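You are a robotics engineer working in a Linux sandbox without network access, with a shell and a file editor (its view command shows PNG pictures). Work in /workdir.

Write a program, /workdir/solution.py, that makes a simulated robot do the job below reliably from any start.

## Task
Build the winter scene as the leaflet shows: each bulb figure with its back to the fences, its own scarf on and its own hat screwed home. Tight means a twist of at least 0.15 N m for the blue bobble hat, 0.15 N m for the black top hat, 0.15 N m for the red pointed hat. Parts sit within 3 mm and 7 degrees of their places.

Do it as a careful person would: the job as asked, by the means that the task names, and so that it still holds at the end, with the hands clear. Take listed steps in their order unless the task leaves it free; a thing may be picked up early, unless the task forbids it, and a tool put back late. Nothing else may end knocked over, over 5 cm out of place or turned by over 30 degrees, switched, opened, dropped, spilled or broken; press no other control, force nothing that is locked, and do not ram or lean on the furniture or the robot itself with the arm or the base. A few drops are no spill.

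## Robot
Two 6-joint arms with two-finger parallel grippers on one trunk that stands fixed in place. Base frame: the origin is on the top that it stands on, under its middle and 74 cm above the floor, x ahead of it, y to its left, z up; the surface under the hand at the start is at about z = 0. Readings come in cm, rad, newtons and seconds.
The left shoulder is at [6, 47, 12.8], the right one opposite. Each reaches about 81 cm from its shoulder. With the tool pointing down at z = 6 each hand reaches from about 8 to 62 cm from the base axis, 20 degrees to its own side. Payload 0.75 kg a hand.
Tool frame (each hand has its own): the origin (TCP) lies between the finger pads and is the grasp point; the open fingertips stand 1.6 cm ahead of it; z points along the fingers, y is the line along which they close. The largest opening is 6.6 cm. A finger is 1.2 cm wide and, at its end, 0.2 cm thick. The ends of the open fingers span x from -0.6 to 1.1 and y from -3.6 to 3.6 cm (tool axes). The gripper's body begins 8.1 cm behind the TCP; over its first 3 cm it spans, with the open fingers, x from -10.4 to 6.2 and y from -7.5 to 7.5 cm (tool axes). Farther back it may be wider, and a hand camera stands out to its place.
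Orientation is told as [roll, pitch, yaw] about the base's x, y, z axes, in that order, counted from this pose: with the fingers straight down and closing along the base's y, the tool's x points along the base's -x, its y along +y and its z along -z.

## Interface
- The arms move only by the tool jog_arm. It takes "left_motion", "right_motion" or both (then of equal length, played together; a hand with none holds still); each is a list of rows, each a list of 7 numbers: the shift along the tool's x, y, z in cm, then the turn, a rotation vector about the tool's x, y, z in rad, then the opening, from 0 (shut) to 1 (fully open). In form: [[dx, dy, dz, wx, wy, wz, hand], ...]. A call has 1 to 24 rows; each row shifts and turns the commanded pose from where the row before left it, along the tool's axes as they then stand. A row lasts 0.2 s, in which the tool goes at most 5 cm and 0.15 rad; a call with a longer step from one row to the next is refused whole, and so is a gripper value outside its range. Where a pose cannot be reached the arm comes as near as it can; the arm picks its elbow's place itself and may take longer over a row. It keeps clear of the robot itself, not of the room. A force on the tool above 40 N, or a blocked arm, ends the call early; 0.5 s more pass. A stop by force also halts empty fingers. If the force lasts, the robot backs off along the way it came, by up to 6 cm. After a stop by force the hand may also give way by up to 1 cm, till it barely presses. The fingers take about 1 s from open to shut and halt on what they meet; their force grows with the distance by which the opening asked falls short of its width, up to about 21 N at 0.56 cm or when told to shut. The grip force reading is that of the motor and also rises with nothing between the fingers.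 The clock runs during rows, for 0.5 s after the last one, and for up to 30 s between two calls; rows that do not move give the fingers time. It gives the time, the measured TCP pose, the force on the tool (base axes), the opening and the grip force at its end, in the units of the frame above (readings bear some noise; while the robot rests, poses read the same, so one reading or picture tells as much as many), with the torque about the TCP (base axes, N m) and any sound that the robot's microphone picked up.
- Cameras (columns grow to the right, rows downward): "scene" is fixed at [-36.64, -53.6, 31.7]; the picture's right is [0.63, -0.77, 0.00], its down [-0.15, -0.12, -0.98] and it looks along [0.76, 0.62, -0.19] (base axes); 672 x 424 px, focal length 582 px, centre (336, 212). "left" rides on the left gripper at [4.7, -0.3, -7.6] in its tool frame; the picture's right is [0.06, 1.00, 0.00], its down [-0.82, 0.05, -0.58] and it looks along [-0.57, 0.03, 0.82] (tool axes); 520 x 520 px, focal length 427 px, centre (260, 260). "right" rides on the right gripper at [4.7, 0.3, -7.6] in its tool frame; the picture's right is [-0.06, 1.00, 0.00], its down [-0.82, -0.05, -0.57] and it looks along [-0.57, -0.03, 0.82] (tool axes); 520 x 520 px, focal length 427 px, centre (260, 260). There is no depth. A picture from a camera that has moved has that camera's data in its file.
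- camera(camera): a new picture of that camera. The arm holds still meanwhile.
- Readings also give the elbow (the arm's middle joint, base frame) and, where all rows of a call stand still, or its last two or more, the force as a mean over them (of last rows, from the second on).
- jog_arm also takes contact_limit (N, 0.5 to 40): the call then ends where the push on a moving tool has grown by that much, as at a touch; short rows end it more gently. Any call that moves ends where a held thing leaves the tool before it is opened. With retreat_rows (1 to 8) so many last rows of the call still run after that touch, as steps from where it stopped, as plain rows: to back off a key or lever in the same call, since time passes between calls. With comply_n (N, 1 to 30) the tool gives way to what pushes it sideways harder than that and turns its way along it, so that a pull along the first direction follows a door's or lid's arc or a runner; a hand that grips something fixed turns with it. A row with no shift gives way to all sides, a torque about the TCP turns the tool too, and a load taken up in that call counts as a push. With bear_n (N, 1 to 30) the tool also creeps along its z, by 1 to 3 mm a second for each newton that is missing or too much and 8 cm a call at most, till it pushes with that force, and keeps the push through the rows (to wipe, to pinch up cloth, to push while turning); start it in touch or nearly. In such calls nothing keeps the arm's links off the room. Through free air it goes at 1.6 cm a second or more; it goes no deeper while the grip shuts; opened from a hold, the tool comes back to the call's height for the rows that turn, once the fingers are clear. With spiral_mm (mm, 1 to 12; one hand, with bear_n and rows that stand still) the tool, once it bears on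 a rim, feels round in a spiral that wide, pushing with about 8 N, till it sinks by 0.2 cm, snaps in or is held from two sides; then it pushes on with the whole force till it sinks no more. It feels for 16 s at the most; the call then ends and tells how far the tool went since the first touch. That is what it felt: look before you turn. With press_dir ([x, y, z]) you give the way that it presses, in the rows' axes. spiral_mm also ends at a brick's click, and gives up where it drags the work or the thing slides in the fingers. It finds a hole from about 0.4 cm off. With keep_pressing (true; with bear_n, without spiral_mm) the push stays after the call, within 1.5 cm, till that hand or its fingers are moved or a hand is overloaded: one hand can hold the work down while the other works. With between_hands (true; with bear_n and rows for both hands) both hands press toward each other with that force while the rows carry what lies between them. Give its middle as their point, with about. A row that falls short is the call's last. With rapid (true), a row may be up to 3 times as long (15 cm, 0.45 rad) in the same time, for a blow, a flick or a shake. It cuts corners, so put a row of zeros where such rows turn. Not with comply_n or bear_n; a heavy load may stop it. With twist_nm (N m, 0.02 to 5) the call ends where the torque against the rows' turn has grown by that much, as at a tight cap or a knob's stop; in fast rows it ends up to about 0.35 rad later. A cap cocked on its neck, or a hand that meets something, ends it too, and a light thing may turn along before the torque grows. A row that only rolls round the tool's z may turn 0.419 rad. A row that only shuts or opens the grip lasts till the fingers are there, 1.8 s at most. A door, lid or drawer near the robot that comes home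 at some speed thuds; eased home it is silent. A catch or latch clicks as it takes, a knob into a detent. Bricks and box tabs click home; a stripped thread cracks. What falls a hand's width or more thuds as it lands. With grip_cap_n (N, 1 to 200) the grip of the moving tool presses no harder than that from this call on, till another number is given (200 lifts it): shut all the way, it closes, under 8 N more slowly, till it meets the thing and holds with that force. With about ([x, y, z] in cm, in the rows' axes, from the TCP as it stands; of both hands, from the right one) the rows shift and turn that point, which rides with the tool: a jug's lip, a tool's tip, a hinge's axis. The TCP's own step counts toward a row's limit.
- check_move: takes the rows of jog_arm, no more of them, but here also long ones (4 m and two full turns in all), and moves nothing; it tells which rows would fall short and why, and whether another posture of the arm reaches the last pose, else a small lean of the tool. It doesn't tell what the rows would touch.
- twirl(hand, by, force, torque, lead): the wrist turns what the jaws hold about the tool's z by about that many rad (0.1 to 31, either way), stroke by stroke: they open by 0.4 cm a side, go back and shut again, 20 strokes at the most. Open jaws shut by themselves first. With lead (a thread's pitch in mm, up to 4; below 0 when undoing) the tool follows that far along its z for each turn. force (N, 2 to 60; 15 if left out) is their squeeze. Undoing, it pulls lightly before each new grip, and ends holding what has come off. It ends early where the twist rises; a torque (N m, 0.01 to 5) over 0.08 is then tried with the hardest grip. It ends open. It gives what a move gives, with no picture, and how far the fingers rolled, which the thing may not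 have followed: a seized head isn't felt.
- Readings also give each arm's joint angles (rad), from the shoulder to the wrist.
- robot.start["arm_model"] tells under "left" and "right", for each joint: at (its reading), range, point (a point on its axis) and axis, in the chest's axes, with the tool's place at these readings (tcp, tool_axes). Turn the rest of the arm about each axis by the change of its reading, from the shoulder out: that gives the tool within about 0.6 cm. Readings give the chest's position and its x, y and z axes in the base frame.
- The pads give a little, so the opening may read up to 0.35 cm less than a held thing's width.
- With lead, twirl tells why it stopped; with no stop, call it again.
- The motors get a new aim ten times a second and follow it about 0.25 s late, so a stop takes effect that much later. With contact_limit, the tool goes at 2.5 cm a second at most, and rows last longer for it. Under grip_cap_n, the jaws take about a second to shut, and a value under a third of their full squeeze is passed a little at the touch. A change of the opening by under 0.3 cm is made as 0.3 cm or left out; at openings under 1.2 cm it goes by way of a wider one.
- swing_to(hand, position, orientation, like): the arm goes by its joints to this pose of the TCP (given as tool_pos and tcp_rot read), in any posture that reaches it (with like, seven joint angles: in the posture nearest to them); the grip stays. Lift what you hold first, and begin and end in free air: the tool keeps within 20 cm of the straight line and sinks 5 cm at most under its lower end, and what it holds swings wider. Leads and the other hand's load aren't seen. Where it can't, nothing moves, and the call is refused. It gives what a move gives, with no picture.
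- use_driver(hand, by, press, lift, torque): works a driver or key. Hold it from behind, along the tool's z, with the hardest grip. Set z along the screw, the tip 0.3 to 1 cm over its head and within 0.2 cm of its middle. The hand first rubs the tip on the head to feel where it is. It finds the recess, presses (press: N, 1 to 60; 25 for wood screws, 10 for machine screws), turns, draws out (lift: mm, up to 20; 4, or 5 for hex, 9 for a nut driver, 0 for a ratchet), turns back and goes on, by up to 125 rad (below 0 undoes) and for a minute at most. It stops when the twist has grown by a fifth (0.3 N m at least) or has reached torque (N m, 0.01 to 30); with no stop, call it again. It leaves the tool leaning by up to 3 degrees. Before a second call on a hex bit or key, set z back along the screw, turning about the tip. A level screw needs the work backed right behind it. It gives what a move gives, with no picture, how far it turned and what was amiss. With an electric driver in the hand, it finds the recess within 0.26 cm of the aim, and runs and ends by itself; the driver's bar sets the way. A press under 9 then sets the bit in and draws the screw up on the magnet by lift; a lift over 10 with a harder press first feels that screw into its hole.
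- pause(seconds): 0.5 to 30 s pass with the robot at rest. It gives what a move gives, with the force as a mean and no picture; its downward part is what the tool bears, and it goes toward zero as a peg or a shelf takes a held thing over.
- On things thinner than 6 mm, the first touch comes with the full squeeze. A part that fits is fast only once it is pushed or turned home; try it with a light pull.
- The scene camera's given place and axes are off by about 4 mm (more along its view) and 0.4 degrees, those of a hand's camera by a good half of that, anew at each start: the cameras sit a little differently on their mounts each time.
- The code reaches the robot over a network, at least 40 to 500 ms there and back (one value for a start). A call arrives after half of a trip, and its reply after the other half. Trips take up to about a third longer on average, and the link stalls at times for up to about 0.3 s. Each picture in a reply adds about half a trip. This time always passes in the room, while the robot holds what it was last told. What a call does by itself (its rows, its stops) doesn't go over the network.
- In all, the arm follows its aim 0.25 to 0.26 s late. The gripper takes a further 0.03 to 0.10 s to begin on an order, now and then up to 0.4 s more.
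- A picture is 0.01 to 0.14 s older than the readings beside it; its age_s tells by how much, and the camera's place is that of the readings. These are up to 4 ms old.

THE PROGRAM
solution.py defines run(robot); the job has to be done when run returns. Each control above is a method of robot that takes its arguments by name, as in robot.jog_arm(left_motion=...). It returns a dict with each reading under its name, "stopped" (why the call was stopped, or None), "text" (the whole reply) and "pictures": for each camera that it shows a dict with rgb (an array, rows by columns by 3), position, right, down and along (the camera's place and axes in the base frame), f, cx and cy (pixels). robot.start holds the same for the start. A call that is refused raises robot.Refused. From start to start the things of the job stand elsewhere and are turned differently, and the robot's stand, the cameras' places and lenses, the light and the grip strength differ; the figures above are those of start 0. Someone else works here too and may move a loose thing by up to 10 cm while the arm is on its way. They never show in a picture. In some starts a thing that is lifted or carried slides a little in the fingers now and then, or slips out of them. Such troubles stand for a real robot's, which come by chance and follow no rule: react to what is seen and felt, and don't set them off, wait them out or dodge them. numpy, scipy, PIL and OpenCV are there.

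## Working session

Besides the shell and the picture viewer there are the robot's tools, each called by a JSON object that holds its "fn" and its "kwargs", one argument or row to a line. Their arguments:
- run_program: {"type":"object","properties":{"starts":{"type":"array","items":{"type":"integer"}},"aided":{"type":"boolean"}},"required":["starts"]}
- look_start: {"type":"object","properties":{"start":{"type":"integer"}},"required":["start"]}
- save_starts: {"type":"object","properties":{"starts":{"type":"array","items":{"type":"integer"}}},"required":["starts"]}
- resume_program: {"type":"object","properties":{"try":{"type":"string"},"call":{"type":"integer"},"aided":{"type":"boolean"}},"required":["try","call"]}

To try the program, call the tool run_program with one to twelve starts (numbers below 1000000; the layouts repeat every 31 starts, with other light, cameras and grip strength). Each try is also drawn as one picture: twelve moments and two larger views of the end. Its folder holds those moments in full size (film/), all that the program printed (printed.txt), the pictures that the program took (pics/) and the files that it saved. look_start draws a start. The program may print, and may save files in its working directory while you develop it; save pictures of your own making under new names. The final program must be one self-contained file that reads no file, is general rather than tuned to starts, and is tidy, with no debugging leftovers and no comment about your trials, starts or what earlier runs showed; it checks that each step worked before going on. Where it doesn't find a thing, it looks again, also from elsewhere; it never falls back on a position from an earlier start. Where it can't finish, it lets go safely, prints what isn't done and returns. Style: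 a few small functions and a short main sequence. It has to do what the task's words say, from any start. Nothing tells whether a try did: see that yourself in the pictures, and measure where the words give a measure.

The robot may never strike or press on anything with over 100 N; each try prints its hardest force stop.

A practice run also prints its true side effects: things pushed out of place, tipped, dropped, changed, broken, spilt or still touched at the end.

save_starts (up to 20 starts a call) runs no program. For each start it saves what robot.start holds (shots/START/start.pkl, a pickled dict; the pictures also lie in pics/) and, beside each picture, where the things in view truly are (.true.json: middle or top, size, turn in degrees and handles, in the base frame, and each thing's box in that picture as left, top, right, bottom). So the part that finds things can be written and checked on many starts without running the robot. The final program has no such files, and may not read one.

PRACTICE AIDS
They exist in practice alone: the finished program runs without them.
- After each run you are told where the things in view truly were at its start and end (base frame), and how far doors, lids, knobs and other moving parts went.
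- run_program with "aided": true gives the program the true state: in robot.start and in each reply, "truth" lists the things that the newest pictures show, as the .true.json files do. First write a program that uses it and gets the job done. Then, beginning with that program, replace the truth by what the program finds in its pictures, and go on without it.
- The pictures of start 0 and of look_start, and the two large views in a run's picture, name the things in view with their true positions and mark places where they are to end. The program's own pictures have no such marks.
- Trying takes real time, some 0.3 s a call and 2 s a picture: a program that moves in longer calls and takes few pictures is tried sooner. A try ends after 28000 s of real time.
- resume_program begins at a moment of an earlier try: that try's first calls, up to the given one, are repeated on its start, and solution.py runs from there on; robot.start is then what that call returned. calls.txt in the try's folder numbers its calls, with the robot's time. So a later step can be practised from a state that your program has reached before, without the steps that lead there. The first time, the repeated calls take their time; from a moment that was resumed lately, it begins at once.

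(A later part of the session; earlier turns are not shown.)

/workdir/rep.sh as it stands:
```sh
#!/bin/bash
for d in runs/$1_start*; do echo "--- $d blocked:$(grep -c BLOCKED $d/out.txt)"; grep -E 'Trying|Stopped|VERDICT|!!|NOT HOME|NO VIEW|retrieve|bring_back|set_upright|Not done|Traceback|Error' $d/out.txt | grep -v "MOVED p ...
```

{"fn": "run_program", "kwargs": {
  "starts": [62,63,64,65,67,68,69,74],
  "aided": true
}}

```text
start 62: the program ran to its end; ended at 2219 s after 1114 calls; force stops 0; side effects: none; picture: runs/062_start62/film.png
truly, at the start (base frame, cm): pale blue plaque middle [26.8, 6.3, 0.9], turned -8.0 degrees; penguin bulb middle [44.4, 37.1, 6.6], turned -89.0 degrees; yellow scarf ring middle [31.0, -30.3, 2.0], turned 90.0 degrees; snowman bulb middle [44.5, 29.6, 6.6], turned 1.0 degrees; red scarf ring middle [31.0, -14.7, 2.0], turned 90.0 degrees; elf bulb middle [44.3, 44.6, 6.6], turned -89.0 degrees; purple scarf ring middle [31.0, -22.5, 2.0], turned 90.0 degrees; wooden fir tree middle [35.2, 49.6, 4.9], turned 1.0 degrees; craft stick fence middle [28.4, 42.9, 4.0], turned -89.0 degrees; wooden fir tree middle [35.5, 29.0, 5.7], turned 91.0 degrees; craft stick fence middle [28.5, 30.9, 4.0], turned -89.0 degrees; blue bobble hat middle [48.2, -17.1, 3.1], turned -9.0 degrees; black top hat middle [23.2, -10.2, 2.2], turned 83.0 degrees; red pointed hat middle [42.3, -12.0, 2.2], turned 80.0 degrees; hat board middle [37.0, -22.5, 0.8], turned -90.0 degrees; figure board middle [37.4, 37.1, 1.2], turned -89.0 degrees
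truly, at the end (base frame, cm): pale blue plaque middle [29.8, 7.5, 0.9], turned -8.0 degrees; penguin bulb middle [20.5, 6.0, 6.5], turned -11.0 degrees; yellow scarf ring middle [20.6, 6.0, 7.4], turned -70.0 degrees; snowman bulb middle [29.4, 4.7, 6.5], turned -8.0 degrees; red scarf ring middle [29.4, 4.7, 7.4], turned 58.0 degrees; elf bulb middle [38.3, 3.4, 6.5], turned -11.0 degrees; purple scarf ring middle [38.3, 3.4, 7.4], turned 82.0 degrees; wooden fir tree middle [18.1, 13.2, 5.6], turned 5.0 degrees; craft stick fence middle [25.9, 13.1, 3.9], turned 172.0 degrees; wooden fir tree middle [42.8, 9.6, 5.6], turned -166.0 degrees; craft stick fence middle [35.2, 11.8, 3.9], turned 172.0 degrees; blue bobble hat middle [20.5, 6.0, 12.4], turned 149.0 degrees; black top hat middle [29.4, 4.7, 11.8], turned 10.0 degrees; red pointed hat middle [38.3, 3.4, 13.2], turned -162.0 degrees; yellow t-shirt middle [43.2, -46.9, 3.1], its own corners (two of the hem, then the upper outer ends) [[44.3, -50.1, 0.9], [45.0, -47.5, 0.1], [51.8, -41.1, 0.1], [33.2, -49.6, 0.2]], the middle of its top edge [41.5, -42.5, 0.2], 21% lying open; figure board middle [37.3, 37.1, 1.2], turned -89.0 degrees

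start 63: the program ran to its end; ended at 2372 s after 1061 calls; force stops 0; side effects: none; picture: runs/062_start63/film.png
truly, at the start (base frame, cm): pale blue plaque middle [24.3, 2.2, 0.9], turned 169.0 degrees; penguin bulb middle [45.2, 33.8, 6.6], turned -91.0 degrees; yellow scarf ring middle [31.5, -35.9, 2.0], turned 90.0 degrees; snowman bulb middle [45.1, 26.3, 6.6], turned -1.0 degrees; red scarf ring middle [31.6, -20.3, 2.0], turned 90.0 degrees; elf bulb middle [50.8, 44.2, 6.6], turned 68.0 degrees; purple scarf ring middle [31.6, -28.1, 2.0], turned 90.0 degrees; wooden fir tree middle [38.2, 34.9, 5.7], turned -143.0 degrees; craft stick fence middle [29.4, 40.1, 4.0], turned -91.0 degrees; wooden fir tree middle [36.0, 26.0, 5.7], turned 89.0 degrees; craft stick fence middle [29.1, 28.1, 4.0], turned -91.0 degrees; blue bobble hat middle [45.9, -27.9, 3.1], turned 4.0 degrees; black top hat middle [46.5, -36.0, 2.5], turned 86.0 degrees; red pointed hat middle [46.5, -14.9, 1.7], turned -51.0 degrees; hat board middle [37.6, -28.1, 0.8], turned -90.0 degrees; winter scene leaflet middle [63.0, 2.5, 13.3], turned -90.0 degrees
truly, at the end (base frame, cm): pale blue plaque middle [27.7, 3.1, 0.9], turned 167.0 degrees; penguin bulb middle [37.2, 3.9, 6.5], turned 165.0 degrees; yellow scarf ring middle [37.1, 3.8, 7.4], turned -92.0 degrees; snowman bulb middle [28.4, 5.9, 6.5], turned 166.0 degrees; red scarf ring middle [28.4, 5.9, 7.4], turned 66.0 degrees; elf bulb middle [19.6, 7.9, 6.5], turned 166.0 degrees; wooden fir tree middle [39.1, -3.5, 5.6], turned -129.0 degrees; craft stick fence middle [22.1, -0.7, 3.9], turned -12.0 degrees; wooden fir tree middle [14.7, 2.0, 5.6], turned -177.0 degrees; craft stick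 fence middle [31.3, -2.8, 3.9], turned -13.0 degrees; blue bobble hat middle [37.2, 3.9, 12.4], turned -133.0 degrees; black top hat middle [28.4, 5.9, 11.8], turned 28.0 degrees; red pointed hat middle [19.6, 7.9, 13.2], turned -179.0 degrees; yellow t-shirt middle [43.2, -51.9, 3.1], its own corners (two of the hem, then the upper outer ends) [[44.3, -55.1, 0.9], [45.0, -52.5, 0.1], [51.8, -46.1, 0.1], [33.2, -54.6, 0.2]], the middle of its top edge [41.5, -47.5, 0.2], 21% lying open; figure board middle [38.1, 33.9, 1.2], turned -91.0 degrees; red tea towel middle [39.2, 58.5, 1.7], its own corners [[39.8, 49.3, 0.8], [22.1, 55.2, 0.9], [58.8, 59.6, 0.1], [38.8, 49.5, 0.1]], 37% lying open

start 64: the program ran to its end; ended at 2495 s after 1173 calls; force stops 0; side effects: none; picture: runs/062_start64/film.png
truly, at the start (base frame, cm): pale blue plaque middle [23.7, -2.2, 0.9], turned 13.0 degrees; penguin bulb middle [43.9, 27.5, 6.6], turned -93.0 degrees; yellow scarf ring middle [32.5, -41.5, 2.0], turned 92.0 degrees; snowman bulb middle [43.6, 20.0, 6.6], turned -3.0 degrees; red scarf ring middle [31.9, -25.9, 2.0], turned 92.0 degrees; elf bulb middle [44.2, 35.0, 6.6], turned -93.0 degrees; purple scarf ring middle [32.2, -33.7, 2.0], turned 92.0 degrees; craft stick fence middle [28.2, 34.2, 4.0], turned -93.0 degrees; wooden fir tree middle [33.2, 29.5, 5.7], turned -165.0 degrees; craft stick fence middle [27.6, 22.2, 4.0], turned -93.0 degrees; blue bobble hat middle [52.6, -29.2, 2.8], turned -68.0 degrees; black top hat middle [44.8, -20.2, 2.3], turned 82.0 degrees; red pointed hat middle [38.8, -29.0, 2.2], turned -102.0 degrees; figure board middle [36.9, 27.8, 1.2], turned -93.0 degrees; hat board middle [38.2, -33.5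, 0.8], turned -88.0 degrees; winter scene leaflet middle [63.3, -2.8, 13.3], turned -90.0 degrees
truly, at the end (base frame, cm): pale blue plaque middle [27.4, -3.4, 0.9], turned 13.0 degrees; penguin bulb middle [19.3, -8.1, 6.5], turned 12.0 degrees; yellow scarf ring middle [19.3, -8.0, 7.4], turned -3.0 degrees; snowman bulb middle [28.1, -6.1, 6.5], turned 10.0 degrees; red scarf ring middle [28.1, -6.1, 7.4], turned -150.0 degrees; elf bulb middle [36.8, -4.2, 6.5], turned 10.0 degrees; purple scarf ring middle [36.9, -4.2, 7.4], turned 3.0 degrees; wooden fir tree middle [14.4, -2.2, 5.6], turned -154.0 degrees; craft stick fence middle [21.8, 0.4, 3.9], turned -167.0 degrees; wooden fir tree middle [38.8, 3.2, 5.6], turned 35.0 degrees; craft stick fence middle [31.0, 2.5, 3.9], turned -167.0 degrees; blue bobble hat middle [19.3, -8.1, 12.4], turned 76.0 degrees; black top hat middle [28.1, -6.1, 11.8], turned -19.0 degrees; red pointed hat middle [36.8, -4.2, 13.2], turned -170.0 degrees; red tea towel middle [39.1, 53.6, 1.7], its own corners [[39.8, 44.3, 0.8], [22.1, 50.2, 0.9], [58.7, 54.6, 0.1], [38.8, 44.5, 0.1]], 37% lying open; yellow t-shirt middle [43.2, -56.9, 3.1], its own corners (two of the hem, then the upper outer ends) [[44.3, -60.1, 0.9], [45.0, -57.5, 0.1], [51.8, -51.1, 0.1], [33.2, -59.6, 0.2]], the middle of its top edge [41.5, -52.5, 0.2], 21% lying open

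start 65: the program ran to its end; ended at 2002 s after 988 calls; force stops 0; side effects: none; picture: runs/062_start65/film.png
truly, at the start (base frame, cm): pale blue plaque middle [24.1, 12.6, 0.9], turned -7.0 degrees; penguin bulb middle [44.7, 37.3, 6.6], turned -92.0 degrees; yellow scarf ring middle [31.0, -30.3, 2.0], turned 90.0 degrees; snowman bulb middle [44.4, 29.8, 6.6], turned -2.0 degrees; red scarf ring middle [31.0, -14.7, 2.0], turned 90.0 degrees; elf bulb middle [45.0, 44.8, 6.6], turned -92.0 degrees; purple scarf ring middle [31.0, -22.5, 2.0], turned 90.0 degrees; wooden fir tree middle [36.0, 45.7, 5.7], turned 88.0 degrees; craft stick fence middle [29.0, 44.0, 4.0], turned -92.0 degrees; wooden fir tree middle [32.9, 27.2, 5.7], turned -120.0 degrees; craft stick fence middle [28.4, 32.0, 4.0], turned -92.0 degrees; blue bobble hat middle [49.7, -29.8, 3.1], turned 16.0 degrees; black top hat middle [40.1, -29.9, 2.5], turned 3.0 degrees; red pointed hat middle [48.3, -14.0, 2.2], turned 66.0 degrees; figure board middle [37.7, 37.6, 1.2], turned -92.0 degrees; hat board middle [37.0, -22.5, 0.8], turned -90.0 degrees
truly, at the end (base frame, cm): pale blue plaque middle [27.8, 14.1, 0.9], turned -25.0 degrees; penguin bulb middle [18.4, 15.3, 6.5], turned -27.0 degrees; yellow scarf ring middle [18.4, 15.3, 7.4], turned -88.0 degrees; snowman bulb middle [26.6, 11.6, 6.5], turned -26.0 degrees; red scarf ring middle [26.6, 11.7, 7.4], turned 37.0 degrees; elf bulb middle [34.8, 7.8, 6.5], turned -27.0 degrees; purple scarf ring middle [34.8, 7.8, 7.4], turned -74.0 degrees; wooden fir tree middle [40.8, 12.5, 5.6], turned 160.0 degrees; craft stick fence middle [25.6, 20.6, 3.9], turned 155.0 degrees; wooden fir tree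 middle [18.0, 23.0, 5.6], turned -94.0 degrees; craft stick fence middle [34.1, 16.8, 3.9], turned 155.0 degrees; blue bobble hat middle [18.4, 15.3, 12.4], turned 1.0 degrees; black top hat middle [26.6, 11.6, 11.8], turned 170.0 degrees; red pointed hat middle [34.8, 7.8, 13.2], turned 164.0 degrees; yellow t-shirt middle [43.2, -46.9, 3.1], its own corners (two of the hem, then the upper outer ends) [[44.3, -50.1, 0.9], [45.0, -47.5, 0.1], [51.8, -41.1, 0.1], [33.2, -49.6, 0.2]], the middle of its top edge [41.5, -42.5, 0.2], 21% lying open; figure board middle [37.7, 37.7, 1.2], turned -93.0 degrees

start 67: the program ran to its end; ended at 2228 s after 1103 calls; force stops 0; side effects: none; picture: runs/062_start67/film.png
truly, at the start (base frame, cm): pale blue plaque middle [31.0, 2.9, 0.9], turned -172.0 degrees; penguin bulb middle [44.0, 32.5, 6.6], turned -90.0 degrees; yellow scarf ring middle [31.0, -35.3, 2.0], turned 90.0 degrees; snowman bulb middle [48.3, 24.4, 6.6], turned -165.0 degrees; red scarf ring middle [31.0, -19.7, 2.0], turned 90.0 degrees; elf bulb middle [44.0, 40.0, 6.6], turned -90.0 degrees; purple scarf ring middle [31.0, -27.5, 2.0], turned 90.0 degrees; wooden fir tree middle [35.0, 40.5, 5.7], turned 90.0 degrees; craft stick fence middle [28.0, 38.5, 4.0], turned -90.0 degrees; wooden fir tree middle [40.2, 22.0, 5.7], turned -105.0 degrees; craft stick fence middle [28.0, 26.5, 4.0], turned -90.0 degrees; blue bobble hat middle [50.5, -16.4, 2.8], turned -88.0 degrees; black top hat middle [49.8, -31.4, 2.5], turned -116.0 degrees; red pointed hat middle [41.1, -21.1, 2.2], turned 112.0 degrees; hat board middle [37.0, -27.5, 0.8], turned -90.0 degrees; figure board middle [37.0, 32.5, 1.2], turned -90.0 degrees
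truly, at the end (base frame, cm): pale blue plaque middle [31.0, 3.0, 0.9], turned -172.0 degrees; penguin bulb middle [39.6, 7.0, 6.5], turned -175.0 degrees; yellow scarf ring middle [39.5, 7.1, 7.4], turned -98.0 degrees; snowman bulb middle [30.7, 5.8, 6.5], turned -174.0 degrees; red scarf ring middle [30.6, 5.8, 7.4], turned -53.0 degrees; elf bulb middle [21.7, 4.6, 6.5], turned -175.0 degrees; purple scarf ring middle [21.7, 4.6, 7.4], turned -24.0 degrees; wooden fir tree middle [43.9, 0.7, 5.6], turned 111.0 degrees; craft stick fence middle [27.0, -2.5, 3.9], turned 8.0 degrees; wooden fir tree middle [19.2, -2.6, 5.6], turned -153.0 degrees; craft stick fence middle [36.3, -1.3, 3.9], turned -172.0 degrees; blue bobble hat middle [39.6, 7.0, 12.4], turned -26.0 degrees; black top hat middle [30.7, 5.8, 11.8], turned -110.0 degrees; red pointed hat middle [21.7, 4.6, 13.2], turned -180.0 degrees; yellow t-shirt middle [43.2, -51.9, 3.1], its own corners (two of the hem, then the upper outer ends) [[44.3, -55.1, 0.9], [45.0, -52.5, 0.1], [51.8, -46.1, 0.1], [33.2, -54.6, 0.2]], the middle of its top edge [41.5, -47.5, 0.2], 21% lying open; red tea towel middle [39.2, 58.5, 1.7], its own corners [[39.8, 49.3, 0.8], [22.1, 55.2, 0.9], [58.8, 59.6, 0.1], [38.8, 49.5, 0.1]], 37% lying open

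start 68: the program ran to its end; ended at 2730 s after 1201 calls; force stops 0; side effects: none; picture: runs/062_start68/film.png
truly, at the start (base frame, cm): pale blue plaque middle [33.9, -2.7, 0.9], turned 18.0 degrees; penguin bulb middle [44.5, 28.4, 6.6], turned -95.0 degrees; yellow scarf ring middle [31.0, -40.3, 2.0], turned 90.0 degrees; snowman bulb middle [43.9, 20.9, 6.6], turned -5.0 degrees; red scarf ring middle [31.0, -24.7, 2.0], turned 90.0 degrees; elf bulb middle [45.2, 35.9, 6.6], turned -95.0 degrees; purple scarf ring middle [31.0, -32.5, 2.0], turned 90.0 degrees; wooden fir tree middle [37.6, 27.2, 5.7], turned 71.0 degrees; craft stick fence middle [29.1, 35.8, 4.0], turned -95.0 degrees; wooden fir tree middle [34.9, 21.2, 5.7], turned 85.0 degrees; craft stick fence middle [28.1, 23.8, 4.0], turned -95.0 degrees; blue bobble hat middle [38.3, -27.6, 3.1], turned 36.0 degrees; black top hat middle [50.8, -39.5, 2.3], turned -14.0 degrees; red pointed hat middle [50.0, -29.4, 2.0], turned 150.0 degrees; hat board middle [37.0, -32.5, 0.8], turned -90.0 degrees; winter scene leaflet middle [63.0, -2.5, 13.3], turned -90.0 degrees
truly, at the end (base frame, cm): pale blue plaque middle [29.5, -2.0, 0.9], turned 18.0 degrees; penguin bulb middle [21.8, -7.4, 6.5], turned 16.0 degrees; yellow scarf ring middle [21.8, -7.4, 7.4], turned 22.0 degrees; snowman bulb middle [30.4, -4.7, 6.5], turned 15.0 degrees; red scarf ring middle [30.4, -4.6, 7.4], turned 23.0 degrees; elf bulb middle [39.0, -1.9, 6.5], turned 15.0 degrees; purple scarf ring middle [39.0, -1.9, 7.4], turned -96.0 degrees; wooden fir tree middle [16.4, -1.9, 5.6], turned 173.0 degrees; craft stick fence middle [23.5, 1.3, 3.9], turned -162.0 degrees; wooden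 fir tree middle [40.3, 5.6, 5.6], turned -41.0 degrees; craft stick fence middle [32.6, 4.2, 3.9], turned -162.0 degrees; blue bobble hat middle [21.8, -7.4, 12.4], turned 62.0 degrees; black top hat middle [30.4, -4.7, 11.8], turned -27.0 degrees; red pointed hat middle [39.0, -1.9, 13.2], turned -125.0 degrees; red tea towel middle [39.2, 53.5, 1.7], its own corners [[39.8, 44.3, 0.8], [22.1, 50.2, 0.9], [58.8, 54.6, 0.1], [38.8, 44.5, 0.1]], 37% lying open; yellow t-shirt middle [43.2, -56.9, 3.1], its own corners (two of the hem, then the upper outer ends) [[44.3, -60.1, 0.9], [45.0, -57.5, 0.1], [51.8, -51.1, 0.1], [33.2, -59.6, 0.2]], the middle of its top edge [41.5, -52.5, 0.2], 21% lying open

start 69: the program ran to its end; ended at 2747 s after 1275 calls; force stops 0; side effects: none; picture: runs/062_start69/film.png
truly, at the start (base frame, cm): pale blue plaque middle [37.6, 7.6, 0.9], turned -94.0 degrees; penguin bulb middle [44.1, 38.3, 6.6], turned -86.0 degrees; yellow scarf ring middle [31.0, -30.3, 2.0], turned 90.0 degrees; snowman bulb middle [44.6, 30.8, 6.6], turned 4.0 degrees; red scarf ring middle [31.0, -14.7, 2.0], turned 90.0 degrees; elf bulb middle [43.5, 45.7, 6.6], turned -86.0 degrees; purple scarf ring middle [31.0, -22.5, 2.0], turned 90.0 degrees; wooden fir tree middle [34.5, 45.5, 5.7], turned 94.0 degrees; craft stick fence middle [27.6, 43.0, 4.0], turned -86.0 degrees; wooden fir tree middle [37.3, 30.9, 5.7], turned 71.0 degrees; craft stick fence middle [28.6, 31.0, 4.0], turned -86.0 degrees; blue bobble hat middle [51.0, -22.5, 2.9], turned 78.0 degrees; black top hat middle [47.2, -31.1, 2.5], turned 136.0 degrees; red pointed hat middle [44.1, -14.7, 2.2], turned -24.0 degrees; hat board middle [37.0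, -22.5, 0.8], turned -90.0 degrees; figure board middle [37.1, 37.7, 1.2], turned -86.0 degrees
truly, at the end (base frame, cm): pale blue plaque middle [36.9, 8.2, 0.9], turned -97.0 degrees; penguin bulb middle [35.2, 17.5, 6.5], turned -99.0 degrees; yellow scarf ring middle [35.2, 17.5, 7.4], turned 39.0 degrees; snowman bulb middle [34.1, 8.5, 6.5], turned -99.0 degrees; red scarf ring middle [34.1, 8.5, 7.4], turned 86.0 degrees; elf bulb middle [33.0, -0.4, 6.5], turned -99.0 degrees; purple scarf ring middle [33.0, -0.4, 7.4], turned -78.0 degrees; wooden fir tree middle [42.4, 20.1, 5.6], turned 4.0 degrees; craft stick fence middle [41.3, 2.9, 3.9], turned 83.0 degrees; wooden fir tree middle [39.3, -4.7, 5.6], turned 35.0 degrees; craft stick fence middle [42.4, 12.2, 3.9], turned 83.0 degrees; blue bobble hat middle [35.2, 17.5, 12.4], turned 139.0 degrees; black top hat middle [34.1, 8.5, 11.8], turned -37.0 degrees; red pointed hat middle [33.0, -0.4, 13.2], turned -131.0 degrees; yellow t-shirt middle [43.2, -46.9, 3.1], its own corners (two of the hem, then the upper outer ends) [[44.3, -50.1, 0.9], [45.0, -47.5, 0.1], [51.8, -41.1, 0.1], [33.2, -49.6, 0.2]], the middle of its top edge [41.5, -42.5, 0.2], 21% lying open; figure board middle [37.1, 37.7, 1.2], turned -86.0 degrees

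start 74: the program ran to its end; ended at 2732 s after 1317 calls; force stops 0; side effects: none; picture: runs/062_start74/film.png
truly, at the start (base frame, cm): pale blue plaque middle [34.6, 8.1, 0.9], turned -164.0 degrees; penguin bulb middle [44.0, 37.5, 6.6], turned -90.0 degrees; yellow scarf ring middle [31.0, -30.3, 2.0], turned 90.0 degrees; snowman bulb middle [44.0, 30.0, 6.6], turned 0.0 degrees; red scarf ring middle [31.0, -14.7, 2.0], turned 90.0 degrees; elf bulb middle [44.0, 45.0, 6.6], turned -90.0 degrees; purple scarf ring middle [31.0, -22.5, 2.0], turned 90.0 degrees; wooden fir tree middle [36.6, 33.2, 5.7], turned 118.0 degrees; wooden fir tree middle [28.2, 17.3, 1.8], turned -93.0 degrees; craft stick fence middle [28.0, 31.5, 4.0], turned -90.0 degrees; blue bobble hat middle [51.4, -29.4, 2.8], turned -7.0 degrees; black top hat middle [41.3, -22.7, 2.5], turned 138.0 degrees; red pointed hat middle [48.4, -15.2, 2.2], turned 14.0 degrees; hat board middle [37.0, -22.5, 0.8], turned -90.0 degrees; figure board middle [37.0, 37.5, 1.2], turned -90.0 degrees; winter scene leaflet middle [62.7, 8.3, 13.3], turned -91.0 degrees
truly, at the end (base frame, cm): pale blue plaque middle [34.6, 8.1, 0.9], turned -165.0 degrees; penguin bulb middle [42.5, 13.2, 6.5], turned -167.0 degrees; yellow scarf ring middle [42.5, 13.2, 7.4], turned 49.0 degrees; snowman bulb middle [33.6, 11.6, 6.6], turned -165.0 degrees; red scarf ring middle [33.5, 12.1, 7.6], turned 74.0 degrees; elf bulb middle [14.0, 4.8, 5.8], turned 145.0 degrees; purple scarf ring middle [14.3, 4.6, 6.8], turned 112.0 degrees; wooden fir tree middle [36.6, 33.2, 5.7], turned 118.0 degrees; craft stick fence middle [27.9, 43.5, 4.0], turned -90.0 degrees; wooden fir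 tree middle [28.2, 17.3, 1.8], turned -93.0 degrees; craft stick fence middle [28.0, 31.5, 4.0], turned -90.0 degrees; blue bobble hat middle [42.5, 13.2, 12.4], turned 79.0 degrees; black top hat middle [33.3, 12.4, 11.8], turned 41.0 degrees; red pointed hat middle [14.0, 4.8, 13.2], turned 147.0 degrees; yellow t-shirt middle [43.2, -46.9, 3.1], its own corners (two of the hem, then the upper outer ends) [[44.3, -50.1, 0.9], [45.0, -47.5, 0.1], [51.8, -41.1, 0.1], [33.2, -49.6, 0.2]], the middle of its top edge [41.5, -42.5, 0.2], 21% lying open; figure board middle [37.0, 37.5, 1.2], turned -90.0 degrees
```

```bash
cd /workdir && ./rep.sh 062 220 30 | head -250
```

```text
--- runs/062_start62 blocked:4
 1482   NOT HOME d[-0.02 -0.11  0.8 ] t1.5 y0.0 [-2.4 -2.3  5.2] 3.42
 1853   set_upright
 2219  VERDICT OK cpu231 real1591
--- runs/062_start63 blocked:2
 2372  VERDICT OK cpu230 real1645
--- runs/062_start64 blocked:2
  774   set_upright
 2198   retrieve
 2217   bring_back
 2256    !!MOVED yellow scarf ring [19.3, -8.1, 7.4] -5.0 0 -> [19.2, -8.2, 10.1] -5.0 1
 2256    !!MOVED blue bobble hat [19.3, -8.1, 12.4] 74.0 0 -> [19.2, -8.2, 15.0] 74.0 1
 2265    !!MOVED yellow scarf ring [19.2, -8.2, 10.1] -5.0 1 -> [19.8, -8.6, 9.5] 7.0 1
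 2265    !!MOVED blue bobble hat [19.2, -8.2, 15.0] 74.0 1 -> [19.7, -8.6, 14.4] 86.0 1
 2304    !!MOVED yellow scarf ring [19.8, -8.6, 9.4] 7.0 1 -> [19.3, -8.0, 7.4] -3.0 1
 2304    !!MOVED blue bobble hat [19.7, -8.6, 14.3] 86.0 1 -> [19.3, -8.1, 12.4] 76.0 0
 2495  VERDICT OK cpu343 real1839
--- runs/062_start65 blocked:0
  656   set_upright
 2002  VERDICT OK cpu227 real1462
--- runs/062_start67 blocked:4
  754   NOT HOME d[0.01 0.1  0.53] t0.4 y0.0 [-0.5  0.6 10.2] 5.62
 1808   set_upright
 2228  VERDICT OK cpu250 real1632
--- runs/062_start68 blocked:4
  864   set_upright
 1081   set_upright
 1123   set_upright
Trying again: the fingers have missed the pointed hat.
 2387   set_upright
 2730  VERDICT OK cpu251 real1767
--- runs/062_start69 blocked:6
  798   set_upright
 1744   !! stopped in row 15 (right hand): the held thing left the tool;  [] [(array([ 1.03,  0.7 ,  0.85, -0.05,  1.58, -0.64]), array([34., -1., 13.]), array([-2.1, -4.1, -1.2]))] advance
Trying again: the fingers have missed the pointed hat.
 1775   !!MOVED snowman bulb [34.8, 7.8, 6.5] -96.0 0 -> [34.6, 8.1, 6.5] -98.0 0
 1775   !!MOVED red scarf ring [34.8, 7.8, 7.4] 89.0 0 -> [34.6, 8.1, 7.4] 88.0 0
 1775   !!MOVED elf bulb [34.3, -1.2, 6.5] -93.0 0 -> [33.6, 0.1, 6.6] -96.0 11
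 1775   !!MOVED purple scarf ring [34.3, -1.1, 7.4] -77.0 1 -> [33.5, 0.3, 7.6] -74.0 13
 1775   !!MOVED black top hat [34.8, 7.8, 11.8] -34.0 0 -> [34.6, 8.1, 11.8] -36.0 0
 1806   retrieve
 1824   bring_back
 1869    !!MOVED purple scarf ring [33.5, 0.3, 7.6] -74.0 13 -> [33.4, 0.3, 10.0] -76.0 13
 1869    !!MOVED red pointed hat [33.4, 1.3, 13.2] -125.0 11 -> [33.2, 1.3, 15.7] -127.0 10
 1884    !!MOVED purple scarf ring [33.4, 0.3, 10.0] -76.0 13 -> [33.6, -0.8, 9.6] -78.0 3
 1884    !!MOVED red pointed hat [33.2, 1.3, 15.7] -127.0 10 -> [33.6, -0.8, 15.3] -128.0 1
 1932    !!MOVED purple scarf ring [33.6, -0.7, 9.7] -78.0 3 -> [33.4, -0.7, 7.4] -75.0 2
 1932    !!MOVED red pointed hat [33.5, -0.8, 15.4] -129.0 1 -> [33.4, -0.7, 13.2] -126.0 0
 2038   !!MOVED purple scarf ring [33.4, -0.7, 7.4] -75.0 2 -> [33.1, -0.5, 7.4] -79.0 2
 2747  VERDICT OK cpu279 real1828
--- runs/062_start74 blocked:2
 1376   !!MOVED elf bulb [25.1, 8.4, 6.5] -165.0 0 -> [29.4, -0.8, 4.3] -162.0 110
 1376   !!MOVED purple scarf ring [25.2, 8.3, 7.4] 102.0 5 -> [30.5, -4.8, 2.8] 8.0 95
Trying again: the pointed hat is not found.
 1874   retrieve
 1903   !!MOVED elf bulb [29.4, -0.8, 4.3] -162.0 110 -> [29.7, -0.6, 6.5] -161.0 109
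 1903   !!MOVED purple scarf ring [30.5, -4.8, 2.8] 8.0 95 -> [30.5, -4.1, 4.4] -18.0 101
 1916   !!MOVED snowman bulb [33.8, 10.8, 6.5] -165.0 0 -> [33.6, 11.6, 6.6] -165.0 9
 1916   !!MOVED red scarf ring [33.7, 10.8, 7.4] 92.0 3 -> [33.5, 12.1, 7.6] 74.0 22
 1916   !!MOVED elf bulb [29.7, -0.6, 6.5] -161.0 109 -> [25.1, 8.2, 8.2] 18.0 2
 1916   !!MOVED purple scarf ring [30.5, -4.1, 4.4] -18.0 101 -> [24.8, 8.2, 9.3] -48.0 13
 1916   !!MOVED black top hat [33.8, 10.8, 11.8] 41.0 0 -> [33.3, 12.4, 11.8] 41.0 9
Trying again: the elf is no longer where it was.
 1932   !!MOVED elf bulb [25.1, 8.1, 8.0] 18.0 2 -> [25.6, 8.3, 8.9] 18.0 1
 1932   !!MOVED purple scarf ring [24.8, 8.1, 9.1] -47.0 13 -> [25.3, 8.3, 9.9] -48.0 13
Trying again: the elf is no longer where it was.
 1945   !!MOVED elf bulb [25.7, 8.4, 8.9] 18.0 1 -> [25.4, 8.3, 8.7] 18.0 2
Trying again: the elf is no longer where it was.
 1961  !!MOVED elf bulb [25.4, 8.3, 8.8] 18.0 2 -> [12.1, -3.5, 6.6] -116.0 110
 1961  !!MOVED purple scarf ring [25.1, 8.3, 9.9] -48.0 13 -> [15.3, -5.2, 4.5] -15.0 99
 1991   !!MOVED elf bulb [12.0, -3.6, 6.5] -116.0 110 -> [12.7, -2.8, 2.7] -121.0 98
 1991   !!MOVED purple scarf ring [15.2, -5.2, 4.4] -14.0 99 -> [16.4, -5.6, 2.2] -53.0 134
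Trying again: the purple scarf is not found.
 2316   !!MOVED purple scarf ring [16.4, -5.6, 2.2] -53.0 134 -> [14.3, 4.3, 9.9] 112.0 9
 2316   !!MOVED red pointed hat [18.6, -7.2, 1.7] -121.0 98 -> [14.0, 4.5, 16.3] 147.0 1
 2339   !!MOVED purple scarf ring [14.3, 4.2, 10.0] 112.0 9 -> [14.3, 4.6, 6.8] 112.0 11
 2339   !!MOVED red pointed hat [14.0, 4.5, 16.3] 147.0 1 -> [14.0, 4.8, 13.2] 147.0 0
Trying again: the elf is no longer where it was.
Not done: elf, purple scarf, top hat, pointed hat, left fence, right fence, left tree, right tree.
 2732  VERDICT ['snowman 0.86 t9 y0', 'elf 11.79 t0 y-50', 'red scarf 1.36 t22 y0', 'purple scarf 11.57 t11 y0', 'top hat 1.70 t9 y0', 'pointed hat 11.77 t0 y0', 'left fence 29.74 t0 y75', 'right fence 29.64 t0 y75', 'le
```

```bash
cd /workdir && wc -l src/*.py && cat src/z_main.py
```

```text
   181 src/a_geom.py
   196 src/b_shapes.py
    99 src/c_models.py
   143 src/d_arm.py
   268 src/e_view.py
   166 src/f_move.py
   230 src/g_find.py
   187 src/h_job.py
   246 src/j_plan.py
   200 src/k_see.py
   251 src/l_hands.py
   124 src/z_main.py
  2291 total


# ---------------------------------------------------------------- main sequence

def persist(action, *arguments):
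    """Does something, and up to twice more if it gives trouble, unless a held thing has been lost."""
    for _ in range(2):
        try:
            return action(*arguments)
        except Dropped:
            raise
        except Trouble as trouble:
            print(f"Trying again: {trouble}.")
    return action(*arguments)


def bring(scene, thing):
    """Takes a thing to its place, or to where it can be taken better."""
    moves = plan_moves(scene, thing)
    final = moves[-1]
    spot = inv(thing.base.pose) @ final.end
    pick_up(scene, thing, moves[0])
    for give, take in itertools.pairwise(moves):
        persist(hand_over, scene, give, take)
        park(scene, give.arm)
    if final.last:
        persist(put_in, scene, final.arm, spot)
    else:
        set_down(scene, final.arm, final.end)


def bring_back(scene, hat):
    """Puts back a figure that has left its pocket with its hat on; meanwhile it is one thing with what it wears."""
    figure, z, crown = hat.base, hat.spot[2] - hat.sunk, hat.pinches[0]
    own, ring, T = (figure.shape, figure.pinches), next(t for t in scene.things if t.base is figure), hat.pose @ shift(z=-z)
    for thing in (figure, ring, hat):
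        thing.lose()
    figure.pose, figure.shape, figure.pinches = T, figure.shape.topped(hat.shape, z), (Pinch(crown.point + z * UP, crown.width),)
    build(scene, [[figure]])
    if figure.placed:
        figure.shape, figure.pinches = own
        ring.pose, hat.pose = ring.places()[0], hat.places()[0]


def retrieve(scene, hat):
    """Sees to a hat that was put on and is not in its place: it sits askew, has taken its figure along, or has come off."""
    figure = hat.base
    if hat.in_place(hat.pose, 10 * DEG):
        screw_home(scene, hat)
    elif hat.turned and not (inspect(scene, figure) and figure.in_place(figure.pose)):
        bring_back(scene, hat)
    else:
        hat.caught, hat.turned, hat.tight = False, 0.0, False


def advance(scene, thing):
    """Brings a thing one move nearer to being done; returns whether it had to be touched."""
    locate(scene, thing)
    if thing.in_place(thing.pose):
        thing.settle()
        if thing.done:
            return False
        screw_home(scene, thing)
    elif thing.caught:
        retrieve(scene, thing)
    elif thing.in_place(thing.pose, 9 * DEG) and (thing.tries % 4 or scene.covered(thing)):
        set_upright(scene, thing)
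    else:
        bring(scene, thing)
    return True


def free_hands(scene):
    """Sets down what the hands hold and draws both arms back."""
    for arm in scene.arms:
        with suppress(Trouble):
            if arm.load:
                put_away(scene, arm)
    for arm in scene.arms:
        with suppress(Trouble):
            park(scene, arm)


def next_thing(steps):
    """Of the earliest step that is not finished, the part that has given the least trouble."""
    for step in steps:
        undone = [thing for thing in step if not thing.done]
        if undone:
            return min(undone, key=lambda thing: thing.troubles)
    return None


def build(scene, steps):
    """Works through the steps in their order, and looks the work over at the end and after any trouble."""
    touched = False
    while touched or next_thing(steps):
        thing = next_thing(steps)
        if not thing:
            persist(review, scene)
            touched = False
        elif thing.troubles > 5 or thing.tries > 14:
            return
        else:
            thing.tries += 1
            try:
                touched |= advance(scene, thing)
            except Trouble as trouble:
                print(f"Trying again: {trouble}.")
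                thing.troubles += 1
                free_hands(scene)
                persist(review, scene)


def run(robot):
    scene = Scene(robot)
    try:
        persist(survey, scene)
        shift_plaque(scene)
        build(scene, scene.steps)
    except (Trouble, robot.Refused) as trouble:
        print(f"Stopped: {trouble}.")
    free_hands(scene)
    undone = [thing.name for thing in scene.things if not thing.done]
    print("Not done: " + ", ".join(undone) + "." if undone else "The winter scene is built.")
```

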